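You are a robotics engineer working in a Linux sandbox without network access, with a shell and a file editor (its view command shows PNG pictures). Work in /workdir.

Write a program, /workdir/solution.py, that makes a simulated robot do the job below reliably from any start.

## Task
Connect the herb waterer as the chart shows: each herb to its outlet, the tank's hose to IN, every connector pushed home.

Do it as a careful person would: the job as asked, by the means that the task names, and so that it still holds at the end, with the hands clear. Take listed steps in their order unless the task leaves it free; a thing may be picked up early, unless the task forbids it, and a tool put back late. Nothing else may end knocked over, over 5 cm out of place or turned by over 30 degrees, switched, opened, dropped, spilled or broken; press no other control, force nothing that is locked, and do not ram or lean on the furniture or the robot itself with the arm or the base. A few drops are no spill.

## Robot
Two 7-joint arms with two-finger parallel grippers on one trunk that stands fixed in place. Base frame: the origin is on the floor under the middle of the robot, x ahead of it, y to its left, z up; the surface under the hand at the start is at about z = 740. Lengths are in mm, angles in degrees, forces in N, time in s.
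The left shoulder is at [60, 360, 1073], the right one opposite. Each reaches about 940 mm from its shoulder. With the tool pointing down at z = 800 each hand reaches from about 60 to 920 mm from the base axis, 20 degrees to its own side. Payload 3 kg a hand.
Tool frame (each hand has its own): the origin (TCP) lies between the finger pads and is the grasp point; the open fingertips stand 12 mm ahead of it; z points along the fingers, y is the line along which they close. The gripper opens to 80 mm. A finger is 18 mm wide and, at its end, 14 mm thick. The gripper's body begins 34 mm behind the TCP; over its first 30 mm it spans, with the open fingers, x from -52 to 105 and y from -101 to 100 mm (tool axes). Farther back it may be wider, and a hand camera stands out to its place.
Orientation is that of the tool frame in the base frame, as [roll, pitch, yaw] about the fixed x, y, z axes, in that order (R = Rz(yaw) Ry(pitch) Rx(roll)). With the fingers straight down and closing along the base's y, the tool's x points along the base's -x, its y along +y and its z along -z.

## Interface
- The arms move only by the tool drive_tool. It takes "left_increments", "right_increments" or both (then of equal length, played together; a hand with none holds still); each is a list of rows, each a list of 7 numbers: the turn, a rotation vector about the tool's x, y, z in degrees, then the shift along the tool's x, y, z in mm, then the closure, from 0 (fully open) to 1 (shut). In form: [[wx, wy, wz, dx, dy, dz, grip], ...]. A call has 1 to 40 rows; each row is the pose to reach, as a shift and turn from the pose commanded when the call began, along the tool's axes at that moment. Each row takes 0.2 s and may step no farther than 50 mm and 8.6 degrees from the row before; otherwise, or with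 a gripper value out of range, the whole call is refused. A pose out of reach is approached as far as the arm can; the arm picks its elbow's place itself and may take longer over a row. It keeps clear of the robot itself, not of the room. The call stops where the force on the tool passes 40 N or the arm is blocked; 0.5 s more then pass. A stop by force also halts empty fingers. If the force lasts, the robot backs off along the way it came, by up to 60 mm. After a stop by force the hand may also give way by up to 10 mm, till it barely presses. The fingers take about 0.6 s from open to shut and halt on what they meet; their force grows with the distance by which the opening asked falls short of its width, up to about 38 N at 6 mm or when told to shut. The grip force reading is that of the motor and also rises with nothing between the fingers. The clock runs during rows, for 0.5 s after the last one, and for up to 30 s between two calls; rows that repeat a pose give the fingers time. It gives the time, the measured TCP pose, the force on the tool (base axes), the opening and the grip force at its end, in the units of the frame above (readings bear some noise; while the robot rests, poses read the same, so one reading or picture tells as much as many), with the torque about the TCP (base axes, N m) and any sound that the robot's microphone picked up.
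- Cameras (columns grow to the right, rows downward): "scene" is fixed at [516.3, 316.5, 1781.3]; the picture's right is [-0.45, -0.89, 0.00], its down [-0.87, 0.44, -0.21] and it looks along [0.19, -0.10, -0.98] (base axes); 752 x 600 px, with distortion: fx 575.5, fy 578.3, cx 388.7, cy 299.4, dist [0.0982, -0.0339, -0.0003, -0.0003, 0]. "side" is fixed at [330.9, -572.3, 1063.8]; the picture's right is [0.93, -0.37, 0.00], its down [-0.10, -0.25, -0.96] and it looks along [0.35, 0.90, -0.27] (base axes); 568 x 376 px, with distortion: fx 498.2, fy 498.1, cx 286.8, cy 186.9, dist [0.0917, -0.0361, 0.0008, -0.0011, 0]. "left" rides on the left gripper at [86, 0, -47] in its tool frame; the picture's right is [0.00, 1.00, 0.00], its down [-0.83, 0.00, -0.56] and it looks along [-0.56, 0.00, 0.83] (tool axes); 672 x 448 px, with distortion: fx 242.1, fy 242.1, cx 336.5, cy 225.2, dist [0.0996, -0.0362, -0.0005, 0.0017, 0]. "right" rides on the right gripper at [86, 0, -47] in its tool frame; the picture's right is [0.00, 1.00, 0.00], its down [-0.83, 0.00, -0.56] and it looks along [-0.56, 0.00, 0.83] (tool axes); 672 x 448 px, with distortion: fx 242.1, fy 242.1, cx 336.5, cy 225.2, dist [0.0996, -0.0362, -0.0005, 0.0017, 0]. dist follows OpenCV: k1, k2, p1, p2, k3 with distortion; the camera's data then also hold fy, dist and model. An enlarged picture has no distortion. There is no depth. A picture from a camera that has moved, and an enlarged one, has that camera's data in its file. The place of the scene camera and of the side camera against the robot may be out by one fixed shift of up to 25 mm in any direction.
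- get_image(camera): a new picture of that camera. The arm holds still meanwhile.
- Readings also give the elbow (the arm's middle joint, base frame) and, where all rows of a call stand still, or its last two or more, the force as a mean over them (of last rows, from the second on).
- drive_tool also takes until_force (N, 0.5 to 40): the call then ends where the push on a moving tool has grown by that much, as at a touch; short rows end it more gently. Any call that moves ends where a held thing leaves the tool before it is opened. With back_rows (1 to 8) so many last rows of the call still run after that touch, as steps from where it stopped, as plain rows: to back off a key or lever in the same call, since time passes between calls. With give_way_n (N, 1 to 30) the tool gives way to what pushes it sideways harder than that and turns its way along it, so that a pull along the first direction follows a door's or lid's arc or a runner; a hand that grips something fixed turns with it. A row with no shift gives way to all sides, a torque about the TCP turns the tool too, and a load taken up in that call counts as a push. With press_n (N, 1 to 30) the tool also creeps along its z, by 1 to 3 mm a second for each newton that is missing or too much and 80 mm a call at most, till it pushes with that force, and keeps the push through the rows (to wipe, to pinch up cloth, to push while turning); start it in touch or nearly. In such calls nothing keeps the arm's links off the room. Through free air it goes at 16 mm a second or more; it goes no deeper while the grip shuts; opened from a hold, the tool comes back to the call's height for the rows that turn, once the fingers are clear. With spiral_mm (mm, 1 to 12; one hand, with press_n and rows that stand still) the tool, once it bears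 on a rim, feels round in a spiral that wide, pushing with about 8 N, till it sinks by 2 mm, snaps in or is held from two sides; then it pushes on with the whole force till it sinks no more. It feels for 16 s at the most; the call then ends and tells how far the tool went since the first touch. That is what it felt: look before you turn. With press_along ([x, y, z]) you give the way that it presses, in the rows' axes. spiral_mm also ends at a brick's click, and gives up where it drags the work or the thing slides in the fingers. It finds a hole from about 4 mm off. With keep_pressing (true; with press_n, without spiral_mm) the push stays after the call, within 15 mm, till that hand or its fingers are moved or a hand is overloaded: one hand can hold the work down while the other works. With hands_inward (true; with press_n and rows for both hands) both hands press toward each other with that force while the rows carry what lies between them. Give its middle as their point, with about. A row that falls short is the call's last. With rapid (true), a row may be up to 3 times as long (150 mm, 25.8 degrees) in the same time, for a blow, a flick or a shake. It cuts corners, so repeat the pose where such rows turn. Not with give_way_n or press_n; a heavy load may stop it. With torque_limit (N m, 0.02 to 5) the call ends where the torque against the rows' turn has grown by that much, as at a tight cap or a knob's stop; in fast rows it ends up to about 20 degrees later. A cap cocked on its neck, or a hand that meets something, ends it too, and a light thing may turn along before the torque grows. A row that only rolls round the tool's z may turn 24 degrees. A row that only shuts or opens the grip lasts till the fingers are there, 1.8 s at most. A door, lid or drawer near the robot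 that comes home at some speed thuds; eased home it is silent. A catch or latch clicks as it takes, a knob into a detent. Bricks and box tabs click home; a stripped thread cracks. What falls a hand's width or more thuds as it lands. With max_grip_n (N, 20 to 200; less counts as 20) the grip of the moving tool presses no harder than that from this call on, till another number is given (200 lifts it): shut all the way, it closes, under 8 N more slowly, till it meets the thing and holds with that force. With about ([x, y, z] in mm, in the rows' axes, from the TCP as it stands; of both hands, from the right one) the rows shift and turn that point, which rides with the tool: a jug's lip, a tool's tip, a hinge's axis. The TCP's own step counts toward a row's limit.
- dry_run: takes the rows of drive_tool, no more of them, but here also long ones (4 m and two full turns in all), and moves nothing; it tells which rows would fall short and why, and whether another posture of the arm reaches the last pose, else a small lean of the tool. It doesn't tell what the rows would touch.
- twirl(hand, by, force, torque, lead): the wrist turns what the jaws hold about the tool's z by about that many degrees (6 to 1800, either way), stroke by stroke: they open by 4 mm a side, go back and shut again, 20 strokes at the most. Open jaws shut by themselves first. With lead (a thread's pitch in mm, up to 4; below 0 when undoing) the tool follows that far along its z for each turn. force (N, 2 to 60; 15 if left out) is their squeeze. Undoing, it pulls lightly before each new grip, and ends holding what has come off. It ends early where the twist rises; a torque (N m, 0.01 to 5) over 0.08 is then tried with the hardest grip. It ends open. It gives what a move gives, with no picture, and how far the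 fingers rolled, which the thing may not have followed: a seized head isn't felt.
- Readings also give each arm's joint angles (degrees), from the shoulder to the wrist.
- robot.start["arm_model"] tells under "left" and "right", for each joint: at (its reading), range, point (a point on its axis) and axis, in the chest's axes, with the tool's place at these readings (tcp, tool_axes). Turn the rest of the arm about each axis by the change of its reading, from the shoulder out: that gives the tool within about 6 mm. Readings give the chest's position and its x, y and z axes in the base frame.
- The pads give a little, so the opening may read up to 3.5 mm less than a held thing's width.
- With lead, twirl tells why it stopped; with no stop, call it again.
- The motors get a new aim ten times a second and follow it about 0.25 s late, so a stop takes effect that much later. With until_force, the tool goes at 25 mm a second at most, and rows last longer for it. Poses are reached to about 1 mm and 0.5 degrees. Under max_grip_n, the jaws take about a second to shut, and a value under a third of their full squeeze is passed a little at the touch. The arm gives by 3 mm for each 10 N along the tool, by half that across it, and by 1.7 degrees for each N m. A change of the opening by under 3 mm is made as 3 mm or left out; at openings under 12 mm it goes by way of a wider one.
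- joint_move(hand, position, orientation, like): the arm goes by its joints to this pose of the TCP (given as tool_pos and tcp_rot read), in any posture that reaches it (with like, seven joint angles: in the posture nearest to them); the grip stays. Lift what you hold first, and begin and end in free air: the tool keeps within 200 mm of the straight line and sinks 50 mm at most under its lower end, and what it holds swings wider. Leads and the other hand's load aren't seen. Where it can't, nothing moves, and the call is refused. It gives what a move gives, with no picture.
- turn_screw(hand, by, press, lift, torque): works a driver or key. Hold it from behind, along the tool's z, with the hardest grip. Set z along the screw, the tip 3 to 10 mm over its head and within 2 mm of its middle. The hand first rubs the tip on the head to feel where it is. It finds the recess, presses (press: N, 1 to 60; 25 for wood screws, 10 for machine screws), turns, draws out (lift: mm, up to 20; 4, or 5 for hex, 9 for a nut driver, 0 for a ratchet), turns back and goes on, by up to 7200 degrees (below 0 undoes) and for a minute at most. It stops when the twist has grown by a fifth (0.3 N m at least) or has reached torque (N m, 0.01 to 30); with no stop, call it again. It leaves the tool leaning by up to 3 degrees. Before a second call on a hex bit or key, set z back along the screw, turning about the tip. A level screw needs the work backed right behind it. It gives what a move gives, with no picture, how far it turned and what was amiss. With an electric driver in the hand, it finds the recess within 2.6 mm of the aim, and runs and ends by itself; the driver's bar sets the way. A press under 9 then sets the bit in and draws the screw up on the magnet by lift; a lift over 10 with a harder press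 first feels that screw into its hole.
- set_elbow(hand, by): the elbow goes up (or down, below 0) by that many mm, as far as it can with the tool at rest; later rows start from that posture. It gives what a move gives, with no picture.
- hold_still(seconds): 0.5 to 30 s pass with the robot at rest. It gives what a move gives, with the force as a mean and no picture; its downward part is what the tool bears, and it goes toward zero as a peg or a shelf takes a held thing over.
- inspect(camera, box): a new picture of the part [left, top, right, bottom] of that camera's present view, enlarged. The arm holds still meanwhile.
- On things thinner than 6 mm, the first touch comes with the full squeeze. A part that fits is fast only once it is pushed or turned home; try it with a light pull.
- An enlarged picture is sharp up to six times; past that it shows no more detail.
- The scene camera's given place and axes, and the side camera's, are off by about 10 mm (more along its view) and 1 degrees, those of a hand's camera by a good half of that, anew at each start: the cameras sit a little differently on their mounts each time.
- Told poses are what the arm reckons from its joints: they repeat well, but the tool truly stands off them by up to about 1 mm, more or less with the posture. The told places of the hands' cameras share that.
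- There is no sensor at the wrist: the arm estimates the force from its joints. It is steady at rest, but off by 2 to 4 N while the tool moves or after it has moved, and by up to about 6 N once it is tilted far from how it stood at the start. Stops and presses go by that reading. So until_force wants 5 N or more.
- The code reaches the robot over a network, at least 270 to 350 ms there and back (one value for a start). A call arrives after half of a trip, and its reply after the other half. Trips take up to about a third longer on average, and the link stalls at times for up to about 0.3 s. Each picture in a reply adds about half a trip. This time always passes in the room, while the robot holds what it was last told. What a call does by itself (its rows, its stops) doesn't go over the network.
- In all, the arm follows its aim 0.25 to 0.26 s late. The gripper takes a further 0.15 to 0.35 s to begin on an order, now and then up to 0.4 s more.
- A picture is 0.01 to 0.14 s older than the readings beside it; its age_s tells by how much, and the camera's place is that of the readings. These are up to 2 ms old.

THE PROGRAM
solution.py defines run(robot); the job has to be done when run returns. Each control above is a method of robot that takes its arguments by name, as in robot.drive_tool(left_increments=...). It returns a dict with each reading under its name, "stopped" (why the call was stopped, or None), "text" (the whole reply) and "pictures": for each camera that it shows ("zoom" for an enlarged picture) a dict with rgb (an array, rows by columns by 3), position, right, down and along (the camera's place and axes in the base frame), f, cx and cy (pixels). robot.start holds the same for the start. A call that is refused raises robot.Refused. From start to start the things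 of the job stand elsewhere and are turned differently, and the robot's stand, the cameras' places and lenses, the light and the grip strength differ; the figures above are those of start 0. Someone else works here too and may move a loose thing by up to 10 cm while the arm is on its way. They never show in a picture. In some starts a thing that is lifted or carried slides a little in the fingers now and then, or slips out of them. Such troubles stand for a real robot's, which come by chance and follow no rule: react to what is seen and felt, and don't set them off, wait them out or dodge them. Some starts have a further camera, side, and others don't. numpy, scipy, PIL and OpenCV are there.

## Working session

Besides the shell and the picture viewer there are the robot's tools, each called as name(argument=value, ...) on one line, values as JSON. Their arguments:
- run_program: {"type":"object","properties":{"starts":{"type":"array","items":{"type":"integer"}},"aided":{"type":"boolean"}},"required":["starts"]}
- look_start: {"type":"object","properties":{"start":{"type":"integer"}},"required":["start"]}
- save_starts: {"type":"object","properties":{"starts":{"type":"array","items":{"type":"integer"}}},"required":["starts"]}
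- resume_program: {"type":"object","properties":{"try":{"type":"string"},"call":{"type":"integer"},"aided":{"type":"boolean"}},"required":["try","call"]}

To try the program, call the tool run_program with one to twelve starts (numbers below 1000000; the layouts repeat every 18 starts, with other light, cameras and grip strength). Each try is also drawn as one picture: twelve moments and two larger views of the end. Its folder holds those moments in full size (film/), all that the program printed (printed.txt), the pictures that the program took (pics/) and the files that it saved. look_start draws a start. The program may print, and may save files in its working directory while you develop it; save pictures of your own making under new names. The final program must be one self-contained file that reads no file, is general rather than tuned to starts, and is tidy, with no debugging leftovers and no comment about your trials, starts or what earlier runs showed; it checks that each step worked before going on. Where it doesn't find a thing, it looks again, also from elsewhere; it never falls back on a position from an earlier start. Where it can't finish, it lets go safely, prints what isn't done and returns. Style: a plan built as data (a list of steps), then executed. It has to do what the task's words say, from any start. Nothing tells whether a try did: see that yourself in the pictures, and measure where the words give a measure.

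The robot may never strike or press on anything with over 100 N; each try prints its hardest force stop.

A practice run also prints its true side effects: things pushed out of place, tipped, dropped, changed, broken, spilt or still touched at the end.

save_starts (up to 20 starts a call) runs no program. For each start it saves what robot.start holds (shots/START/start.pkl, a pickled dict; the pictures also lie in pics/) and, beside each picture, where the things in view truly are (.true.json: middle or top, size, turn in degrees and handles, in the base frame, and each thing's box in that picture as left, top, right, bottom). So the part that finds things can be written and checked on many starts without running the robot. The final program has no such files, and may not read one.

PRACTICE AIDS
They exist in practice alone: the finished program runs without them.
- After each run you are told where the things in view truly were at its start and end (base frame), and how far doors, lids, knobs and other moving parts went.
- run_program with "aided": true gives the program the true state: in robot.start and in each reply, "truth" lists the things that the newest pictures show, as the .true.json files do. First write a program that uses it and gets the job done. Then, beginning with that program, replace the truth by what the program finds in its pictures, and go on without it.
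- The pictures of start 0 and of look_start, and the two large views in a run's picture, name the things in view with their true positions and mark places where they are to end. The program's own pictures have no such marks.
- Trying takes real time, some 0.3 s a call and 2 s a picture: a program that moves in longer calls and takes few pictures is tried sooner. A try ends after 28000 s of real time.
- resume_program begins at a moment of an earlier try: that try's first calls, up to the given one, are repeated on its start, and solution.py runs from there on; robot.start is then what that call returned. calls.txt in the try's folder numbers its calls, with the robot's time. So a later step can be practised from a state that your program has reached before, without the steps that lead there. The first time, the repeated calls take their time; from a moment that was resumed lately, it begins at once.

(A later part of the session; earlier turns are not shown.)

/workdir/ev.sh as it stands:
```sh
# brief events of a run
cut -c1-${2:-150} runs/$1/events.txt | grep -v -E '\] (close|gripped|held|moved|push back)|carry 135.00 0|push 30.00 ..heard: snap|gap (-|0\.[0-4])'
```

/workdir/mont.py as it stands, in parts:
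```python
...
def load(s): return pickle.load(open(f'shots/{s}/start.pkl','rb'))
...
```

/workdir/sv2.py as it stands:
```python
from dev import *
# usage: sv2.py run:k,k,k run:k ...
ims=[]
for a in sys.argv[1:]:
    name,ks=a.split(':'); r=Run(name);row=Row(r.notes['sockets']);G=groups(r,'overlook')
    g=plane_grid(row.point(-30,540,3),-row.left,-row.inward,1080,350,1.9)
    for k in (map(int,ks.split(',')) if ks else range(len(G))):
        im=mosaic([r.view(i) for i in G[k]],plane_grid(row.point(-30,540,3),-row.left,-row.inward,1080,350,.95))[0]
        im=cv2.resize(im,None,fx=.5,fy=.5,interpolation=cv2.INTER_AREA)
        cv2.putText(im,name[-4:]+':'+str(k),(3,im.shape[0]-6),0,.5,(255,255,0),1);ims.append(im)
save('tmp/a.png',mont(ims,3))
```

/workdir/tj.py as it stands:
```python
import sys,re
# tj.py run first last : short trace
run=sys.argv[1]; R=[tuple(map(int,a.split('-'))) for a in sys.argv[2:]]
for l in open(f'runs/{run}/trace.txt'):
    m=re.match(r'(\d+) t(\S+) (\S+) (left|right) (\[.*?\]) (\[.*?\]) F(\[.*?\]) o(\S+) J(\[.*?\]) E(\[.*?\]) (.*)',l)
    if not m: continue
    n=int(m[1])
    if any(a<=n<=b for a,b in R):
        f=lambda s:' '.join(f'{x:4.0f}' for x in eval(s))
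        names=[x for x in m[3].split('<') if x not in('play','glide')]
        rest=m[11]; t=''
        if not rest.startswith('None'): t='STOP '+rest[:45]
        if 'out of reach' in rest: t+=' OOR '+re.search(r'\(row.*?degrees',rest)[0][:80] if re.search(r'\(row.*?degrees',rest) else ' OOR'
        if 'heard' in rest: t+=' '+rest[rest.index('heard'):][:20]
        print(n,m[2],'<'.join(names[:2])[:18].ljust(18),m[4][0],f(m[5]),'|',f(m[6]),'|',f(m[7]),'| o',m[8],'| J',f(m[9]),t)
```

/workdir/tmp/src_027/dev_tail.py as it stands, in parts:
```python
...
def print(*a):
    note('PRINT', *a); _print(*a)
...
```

View /workdir/tmp/a.png

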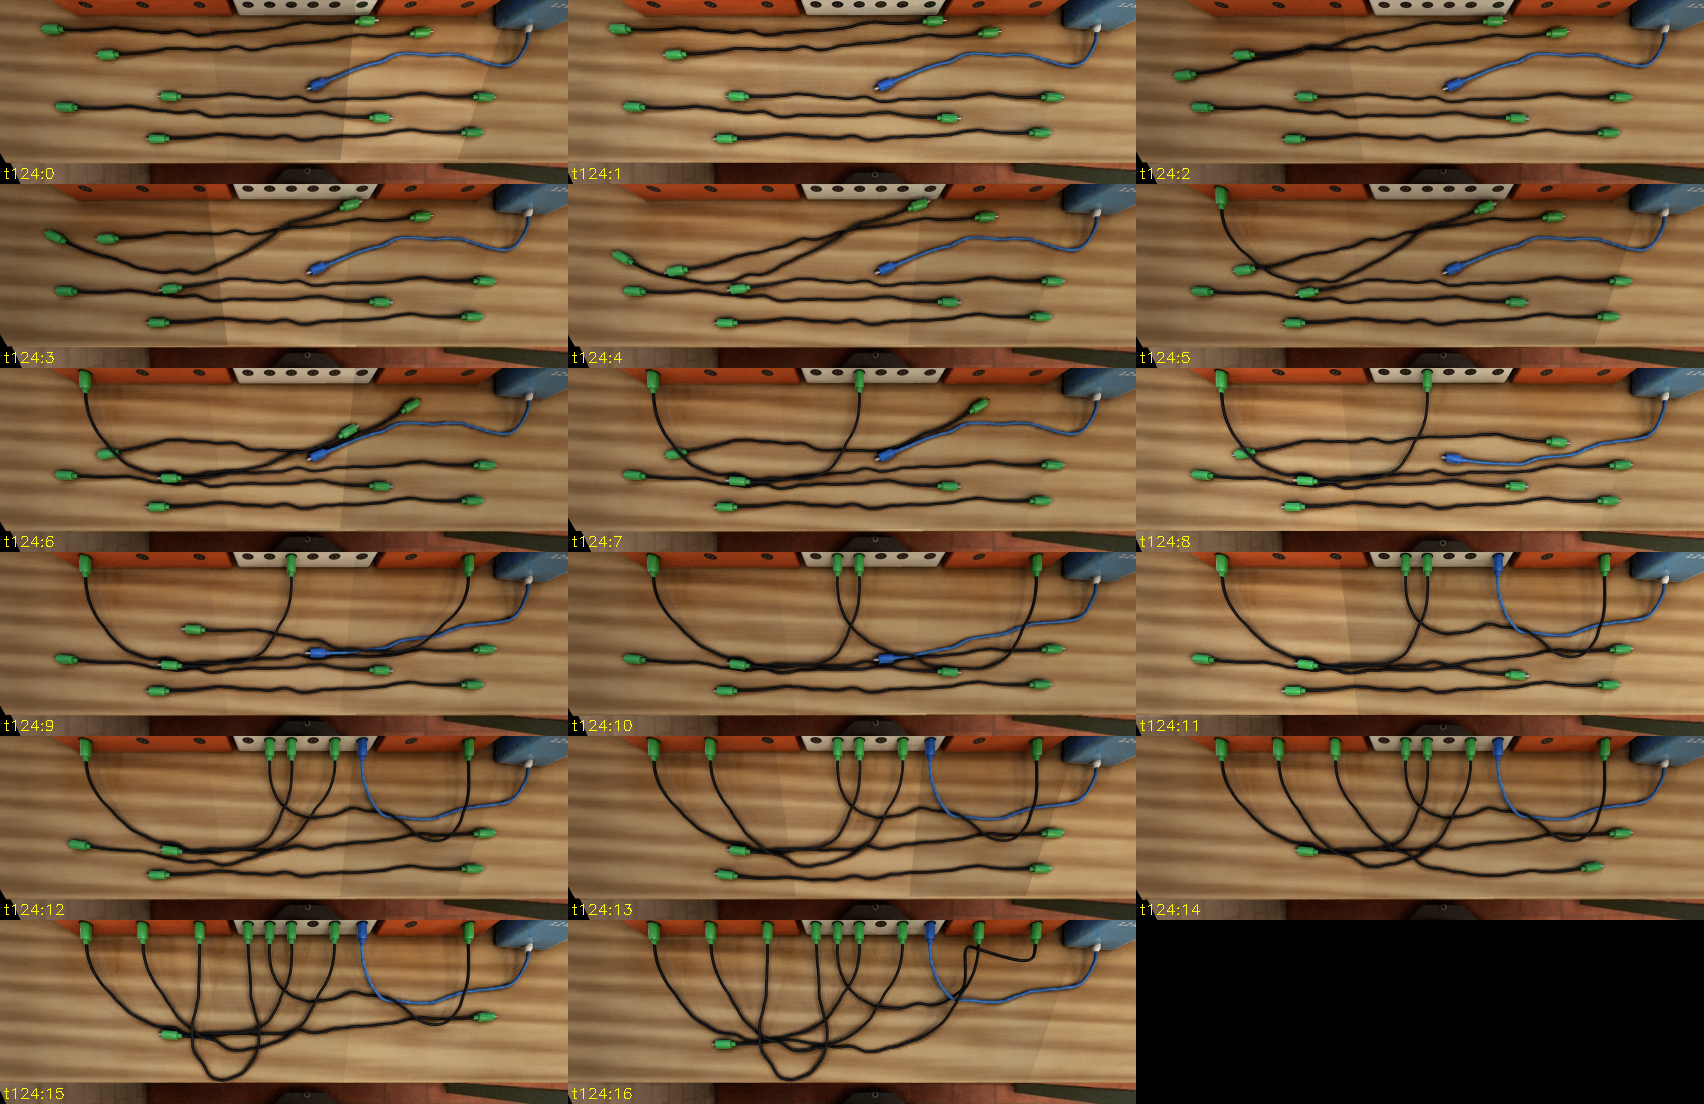

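```bash
cd /workdir && grep -E 'push|moved|held|gap|regrip' runs/027_start125/events.txt | head -24 | cut -c1-190; python tj.py 027_start124 88-112 | cut -c1-200; python sv2.py 027_start125:0,1,2,3,4,5,6,7,8,9,12,15,16,21,24
```

```text
[59 p31 t90] push back [0, 1, 2] [50.4 38.9 26.3] left [ 62.6 251.6  44.4] [ 0.  33.2 -0.1] F[-3.5 -0.2 -0.4] o0.0
[60 p31 t92] push 33.00 [] [-38.8  -1.1   0.3] -0.10 [-2.7  0.2 -0.5] [ 0.2 -0.4  0.2]
[141 p63 t260] held [-0.1  1.4  0.1] 0.12 -2.07 -0.12 0.81 box [ 0.3  1.  -0. ] 0.13
[145 p63 t276] push 30.00 [] [20.2  5.6 -1.6] -0.77 [-10.9   3.9  -3. ] [ 0.  -0.2  0. ]
[149 p64 t282] gap 5.70 [26.2  6.7  0. ]
[152 p64 t288] regrip left [ 52.2 354.6  46. ] [ 7.1 30.8  0.1] F[-1.9 -1.   0.3] o14.4
[154 p64 t299] push 33.00 [] [15.7  4.6 -2. ] -0.80 [-23.9   0.3   1.8] [-0.  -0.1  0.1]
[158 p65 t305] gap 12.54 [19.6  3.9  0. ]
[161 p65 t312] regrip left [ 39.4 357.9  45.7] [ 7.2 31.8  0. ] F[-3.8 -1.2 -0.3] o14.0
[163 p65 t320] push 36.00 [] [ 2.5  1.8 -4.1] -0.70 [-8.9 -1.6  0.7] [ 0.2 -0.3  0.3]
[167 p66 t327] gap 14.47 [-0.9  0.7  0. ]
[170 p66 t333] regrip left [ 41.  357.1  46.8] [ 7.  29.7  0. ] F[-1.   0.5 -0.1] o0.0
[174 p67 t339] gap 14.37 [-1.1  0.4  0. ]
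[177 p67 t346] regrip left [ 40.6 358.   45.2] [ 7.2 32.8 -0.2] F[-1.4  0.2 -0.7] o0.0
[181 p68 t352] gap 14.14 [-2.   0.5  0. ]
[189 p73 t359] moved [0, 1, 2] [46.8 23.3 -0.2 13.3 13.3 13. ]
[192 p73 t368] push back [0, 1, 2] [ 1.1 13.3 24.4] left [ 37.1 262.2  44.3] [ 0.5 33.1  0.3] F[-0.3 -2.5 -1.4] o0.0
[193 p73 t373] push 33.00 [] [-6.7 -0.5  0.8] -0.10 [-1.7 -1.6 -1.9] [ 0.2 -0.3  0.1]
[201 p78 t380] moved [0, 1, 2] [ 3.8  8.1 12.5 -2.3 -2.7 -3.1]
[204 p78 t389] push back [0, 1, 2] [-0.2  7.2 13.4] left [ 31.5 259.4  44.9] [-0.2 32.8  0.4] F[-2.5 -2.1 -1.5] o0.0
[205 p78 t396] push 33.00 [] [ 1.   1.3 -4.2] -1.30 [-4.  -1.6  0. ] [ 0.1 -0.1  0.2]
[213 p83 t402] moved [0, 1, 2] [ 2.3  8.4 14.5 -4.4 -4.7 -4.9]
[228 p88 t434] held [ 0.   0.5 -0.7] -0.15 -1.14 -0.04 0.83 box [ 0.1 -0.1 -0.1] 0.09
[232 p88 t446] push 30.00 [] [-1.9 -0.3 -1.7] -0.94 [-6.1 -0.9 -1.4] [-0.1 -0.3  0.1]
92 169.1 move<swing         l  467  524  910 |  180   28  -80 |   -1    1    1 | o 22.4 | J -100  -31   90  151    6   29   85 
93 170.8 move<fly           l  468  523  856 | -180   28  -81 |   -2    1    2 | o 22.4 | J -115  -32  108  151    8   21   87 
95 173.0 move<take          l  469  524  801 |  180   28  -80 |   -0    1    2 | o 22.4 | J -128  -37  123  148   12   14   88 
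97 175.3 move<settle        l  466  523  780 |  180   28  -81 |   -0    1    3 | o 22.4 | J -132  -39  128  148   13   11   88 
98 176.8 settle<take        l  467  523  780 |  180   28  -81 |   -1    1    2 | o 22.4 | J -132  -39  128  148   13   11   88 
99 178.8 take<plug          l  467  523  761 | -180   28  -80 |   -2    1    3 | o 22.4 | J -136  -42  132  147   15    9   88 
100 180.7 set_opening<take   l  466  523  761 | -180   28  -80 |   -2    1    3 | o 13.9 | J -136  -42  132  147   15    9   88 
101 182.7 move<carry         l  466  523  820 | -180   28  -80 |   -0    2    1 | o 13.9 | J -124  -35  118  150   10   16   88 
102 187.5 move<carry         l  520  467  825 |  179   28  180 |   -1    1    1 | o 13.9 | J -164  -29  137  148  -57  -33   41 
104 190.1 move<sight         l  518  405  821 | -180   29  180 |   -2    2    0 | o 13.9 | J -156  -27  140  153  -43  -32   36 
107 193.4 plug<advance       l  543  434  810 |  180   30 -180 |   -2    1    0 | o 13.9 | J -163  -32  143  147  -45  -33   37  OOR (row 6: joint 1, 6 at its end (1 is at the shoulder); short by 12.0
108 194.8 move<settle        l  548  434  799 |  180   29  180 |   -2    2    1 | o 13.9 | J -164  -33  145  145  -46  -33   38  OOR (row 3: joint 1, 6 at its end (1 is at the shoulder); short by 6.0 
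109 196.1 move<settle        l  549  434  798 |  180   29  180 |   -2    1    2 | o 13.9 | J -164  -34  145  145  -46  -33   38  OOR (row 2: joint 1, 6 at its end (1 is at the shoulder); short by 5.0 
110 197.5 let_go<connect     l  528  432  799 |  179   28  180 |    0    1    1 | o 13.9 | J -163  -32  144  149  -42  -33   33  OOR (row 3: joint 1, 6 at its end (1 is at the shoulder); short by 15.0
111 198.8 let_go<connect     l  529  432  793 |  179   28  180 |   -2    0    2 | o 13.9 | J -163  -33  145  148  -42  -33   34  OOR (row 2: joint 1, 6 at its end (1 is at the shoulder); short by 8.0 
112 200.6 set_opening<let_go l  529  432  793 |  179   28  180 |   -2   -0    2 | o 22.1 | J -163  -33  145  148  -42  -33   34 
```

View /workdir/tmp/a.png

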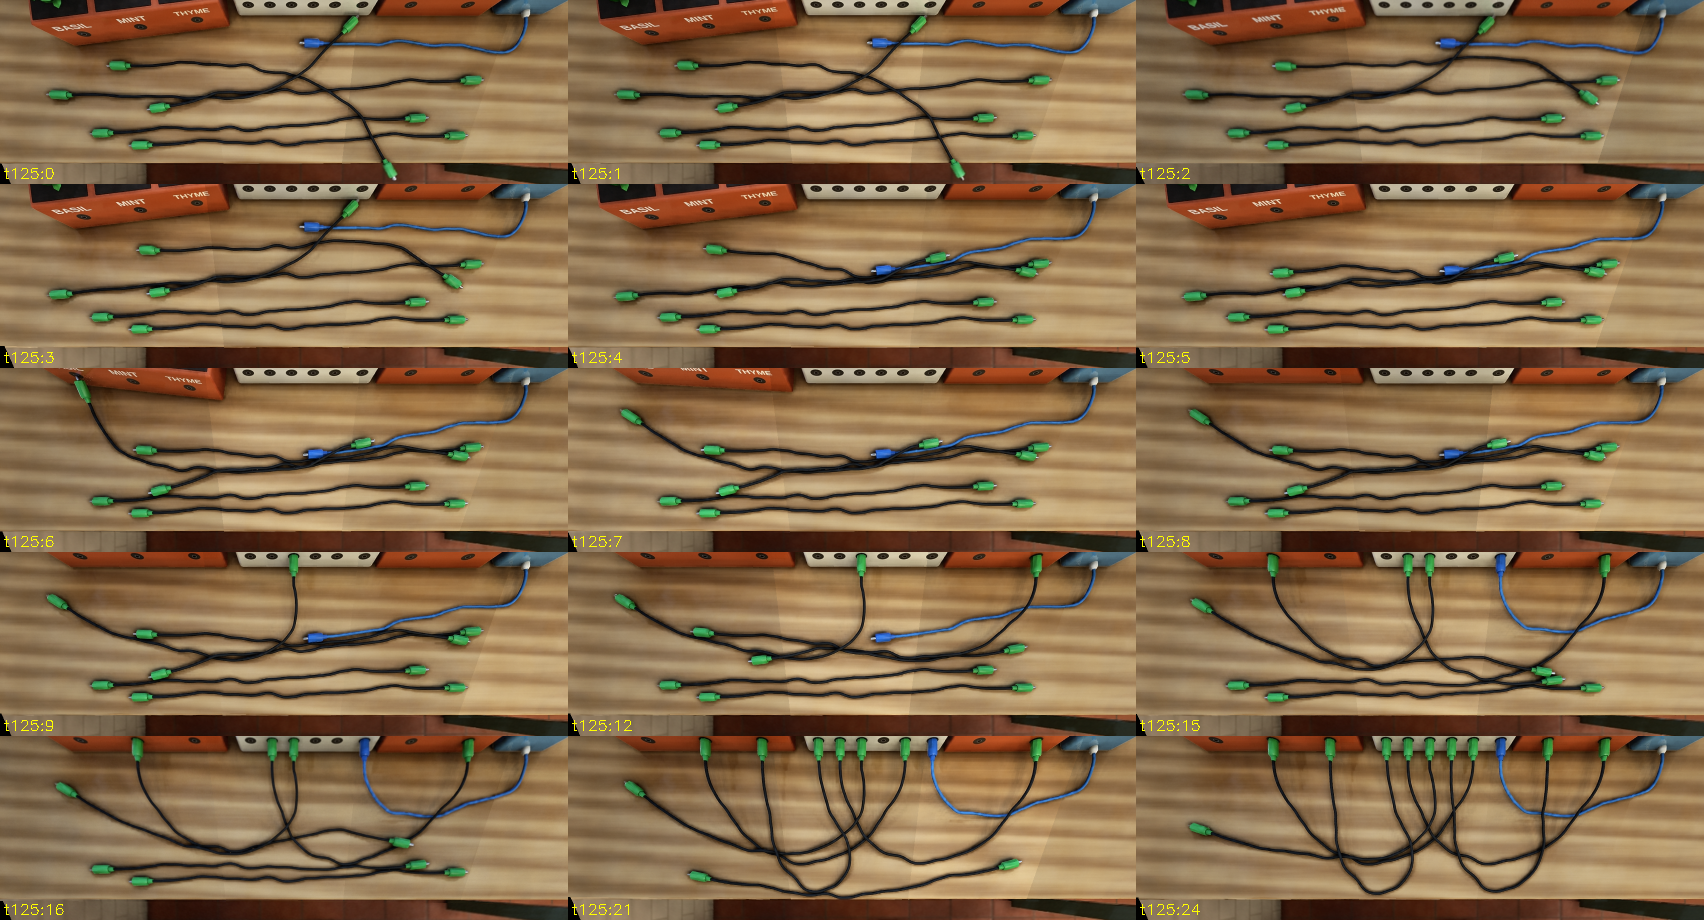

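```bash
cd /workdir && grep -H '\] swing' runs/02*/events.txt | cut -c1-140; grep -H 'push back' runs/02[1-7]*/events.txt | sed 's/runs.//; s/.events.txt//' | cut -c1-110 | awk '{print}' | grep -E '\[ ?([1-9][0-9]|[0-9]+\.[0-9] +[1-9][0-9])\.[0-9]' | head -30; sh ev.sh 027_start111 140 | grep -v -E 'regrip|push 33|ORDER' | tail -32
```

```text
runs/021_start1/events.txt:[493 p184 t976] swing the robot refused joint_move: it found no way there; nothing moved
runs/027_start124/events.txt:[91 p43 t155] swing the robot refused joint_move: it found no way there; nothing moved
023_start2:[55 p29 t83] push back [0, 1, 2] [34.3 26.3 18.5] left [ 49.8 252.8  45.2] [ 0.5 33.2 -0.3] F[ 1.7 
023_start2:[67 p34 t104] push back [0, 1, 2] [22.2 16.   9.9] left [ 40.3 254.   44.4] [-0.3 32.9  0.3] F[1.7 
023_start2:[79 p39 t125] push back [0, 1, 2] [7.5 4.1 0.8] left [ 27.9 255.7  44.3] [ 0.3 33.  -0.1] F[ 1.   0
024_start114:[55 p29 t80] push back [3, 4, 5, 6, 7, 8] [8.5 8.6 8.8 8.8 9.  9.3] left [ 32.7 -53.   44.2] [ 1.
024_start114:[110 p50 t187] push back [0, 1, 2] [0.7 3.6 6.5] left [ 27.9 252.3  45.5] [ 2.  32.7  0. ] F[ 0.2
024_start114:[190 p79 t336] push back [0, 1, 2] [13.6 10.3  7. ] left [ 34.1 252.1  44.3] [-0.3 33.   0.1] F[0
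024_start116:[56 p29 t83] push back [0, 1, 2] [22.5 15.   7.7] left [ 39.2 255.3  42.9] [ 0.  32.9 -0.1] F[-0.
024_start116:[68 p34 t103] push back [0, 1, 2] [8.2 4.3 0.6] left [ 28.7 256.4  44.9] [ 0.3 33.2 -0.1] F[-0.9 
024_start119:[54 p29 t79] push back [0, 1, 2] [32.8 23.9 15. ] left [ 47.8 253.3  45.1] [ 0.1 32.9  0.2] F[ 1.
024_start119:[66 p34 t99] push back [0, 1, 2] [19.7 12.6  5.5] left [ 36.5 252.3  44.5] [ 0.  32.9  0. ] F[ 0.
024_start119:[78 p39 t118] push back [0, 1, 2] [13.3  7.3  1.4] left [ 30.8 252.9  43.7] [ 0.2 33.  -0.2] F[-0
025_start114:[55 p29 t81] push back [3, 4, 5, 6, 7, 8] [7.3 7.5 7.7 7.7 7.9 8. ] left [ 31.8 -53.   44.5] [ 1.
025_start114:[67 p34 t102] push back [0, 1, 2] [-0.9  1.6  4.3] left [ 25.  254.4  43.7] [ 2.3 32.8  0.3] F[0.
025_start114:[79 p39 t124] push back [3, 4, 5, 6, 7, 8] [ 5.2  4.1  3.1  1.9  0.9 -0.5] left [ 25.7 -52.9  43.
025_start114:[91 p44 t146] push back [9, 10] [5.3 6.5] left [  29.5 -226.5   44.3] [ 1.1 32.6 -0.2] F[-0.3  1.
025_start119:[54 p29 t79] push back [0, 1, 2] [31.5 23.1 14.6] left [ 47.4 252.5  44.3] [-0.  32.6  0.1] F[ 0.
025_start119:[190 p78 t342] push back [0, 1, 2] [7.7 4.3 0.7] left [ 24.2 152.7  43.9] [ 0.6 33.2  0.1] F[-1. 
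025_start119:[203 p83 t367] push back [9, 10] [3.  4.3] right [  26.3 -224.5   44.1] [ 0.7 32.9 -0.1] F[-2.6 -
026_start111:[205 p84 t397] push back [9, 10] [4.7 7.2] right [  31.4 -317.5   43.9] [ 0.8 32.8  0.2] F[-2.8  
026_start111:[247 p100 t476] push back [3, 4, 5, 6, 7, 8] [2.  2.4 3.1 3.6 3.9 4.1] left [ 26.8 -13.3  45.2] [
026_start111:[397 p153 t755] push back [3, 4, 5, 6, 7, 8] [31.4 33.8 36.4 38.8 41.  43.7] left [ 60.8 -15.3  4
026_start111:[409 p158 t776] push back [3, 4, 5, 6, 7, 8] [ 8.2 11.2 14.5 17.5 20.4 23.9] left [ 38.7 -15.4  4
026_start111:[500 p192 t944] push back [3, 4, 5, 6, 7, 8] [ 1.3  5.   8.9 12.6 16.2 20.6] left [ 32.8 -13.7  4
026_start124:[403 p156 t770] push back [3, 4, 5, 6, 7, 8] [-0.3  1.6  3.6  5.4  7.2  9.8] left [ 27.7 -12.2  4
026_start124:[812 p297 t1526] push back [3, 4, 5, 6, 7, 8] [-3.7 -0.1  3.5  7.  10.5 15.1] left [ 34.2 -87.5  
027_start125:[59 p31 t90] push back [0, 1, 2] [50.4 38.9 26.3] left [ 62.6 251.6  44.4] [ 0.  33.2 -0.1] F[-3.
027_start125:[192 p73 t368] push back [0, 1, 2] [ 1.1 13.3 24.4] left [ 37.1 262.2  44.3] [ 0.5 33.1  0.3] F[-
027_start125:[204 p78 t389] push back [0, 1, 2] [-0.2  7.2 13.4] left [ 31.5 259.4  44.9] [-0.2 32.8  0.4] F[-
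left_elbo
[253 p101 t514] push 28.00 ['heard: snap'] [ 7.1 -0.7  1.1] -0.87 [-7.1  0.6  3. ] [-0.3 -0.1 -0.2]
[263 p107 t523] MOVE pot 2 to outlet 5 1 [178.6 348.3   7.5] 77 [90, 90, 90] 6 279.00
[292 p118 t577] MOVE pot 2 to outlet 5 7 [ 132.3 -233.7    7.5] 278 [90, 90, 90] 5 280.00
[316 p124 t629] gap 0.67 [-1.1 -0.5  0. ]
[331 p130 t651] MOVE pot 4 to outlet 4 9 [ 195.  -234.6    7.6] 283 [90, 90] 4 280.00
[350 p135 t692] push 30.00 [] [-6.6  0.5 -3.7] -1.10 [-3.1  2.7  3.3] [-0.3 -0.3 -0.1]
[351 p135 t710] spiral [-5.  -1.   2.8] clock: 709.6
left_tool_pos: [350.3, 430.3, 1080.0]
left_tcp_rot: [180.0, -0.2, -179.9]
left_force: [2.6, 0.8, -2.2]
left_mean force: [2.27, -0.01, -1.67]
left_moment: [-0.23, 0.25, -0.14]
left_opening: 22.0
left_finger_force: 0.1
left_joint angles: [-14.4, -47.4, 0.7, 158.3, 0.5, 69.2, -14.0]
left_e
[352 p135 t715] push 28.00 [] [ 1.8 -0.5 -1.3] -2.65 [-2.9  2.   4.6] [-0.3  0.  -0.1]
[356 p136 t721] gap 5.65 [-0.3  0.7  0. ]
[365 p137 t742] gap 1.19 [-0.   0.7  0. ]
[370 p137 t756] push 36.00 [] [ 0.7  0.2 -0.4] -0.80 [-6.6  1.7  2.6] [-0.1 -0.3  0. ]
[380 p143 t765] MOVE pot 4 to outlet 4 6 [209.9 247.1   7.6] 78 [45, 45] 3 279.00
[380 p143 t765] relay 6 left 15.70 9.00 0.00 True [222.9 156.3  14.4] [185.  220.    7.5] 78.41
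[386 p143 t784] PRINT pot 4 to outlet 4 (from the left): the fingers came down on something
[395 p148 t794] MOVE pot 4 to outlet 4 6 [210.5 246.    7.6] 79 [90, 90] 3 280.00
[395 p148 t794] relay 6 left 15.70 9.00 0.00 True [223.1 147.2  14.4] [185.  220.    7.5] 78.59
[412 p153 t827] MOVE pot 4 to outlet 4 6 [194.9 224.1   7.6] 83 [90, 90] 3 280.00
[441 p164 t878] MOVE pot 3 to outlet 1 2 [234.8 242.3   7.5] 80 [90] 2 281.00
[441 p164 t878] relay None left 15.70 3.00 0.00 False [235.4 239.4  15.4] [205.  260.    7.5] 79.58
[461 p171 t911] MOVE pot 3 to outlet 1 2 [200.7 261.2   7.6] 78 [90] 2 280.00
[489 p182 t960] MOVE pot 3 to outlet 1 3 [ 255.9 -302.     7.6] 281 [90] 1 280.00
[552 p199 t1092] PRINT All connectors are home.
```

```bash
cd /workdir && python - <<'E'
import json,glob,numpy as np
f=glob.glob('shots/17/**/*scene*.true.json',recursive=True)[0]
T=json.load(open(f)); T=T if isinstance(T,list) else T.get('things',T)
print([t['name'] for t in T])
E
python sv2.py 027_start111:1,3,5,6,8,9,10,11,12,13,14,15,16,17,18
```

```text
['black tube', 'green connector', 'green connector', 'black tube', 'green connector', 'green connector', 'black tube', 'green connector', 'green connector', 'black tube', 'green connector', 'green connector', 'black tube', 'green connector', 'green connector', 'blue hose']Traceback (most recent call last):
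  File "/workdir/sv2.py", line 8, in <module>
    im=mosaic([r.view(i) for i in G[k]],plane_grid(row.point(-30,540,3),-row.left,-row.inward,1080,350,.95))[0]
                                  ~^^^
IndexError: list index out of range
```

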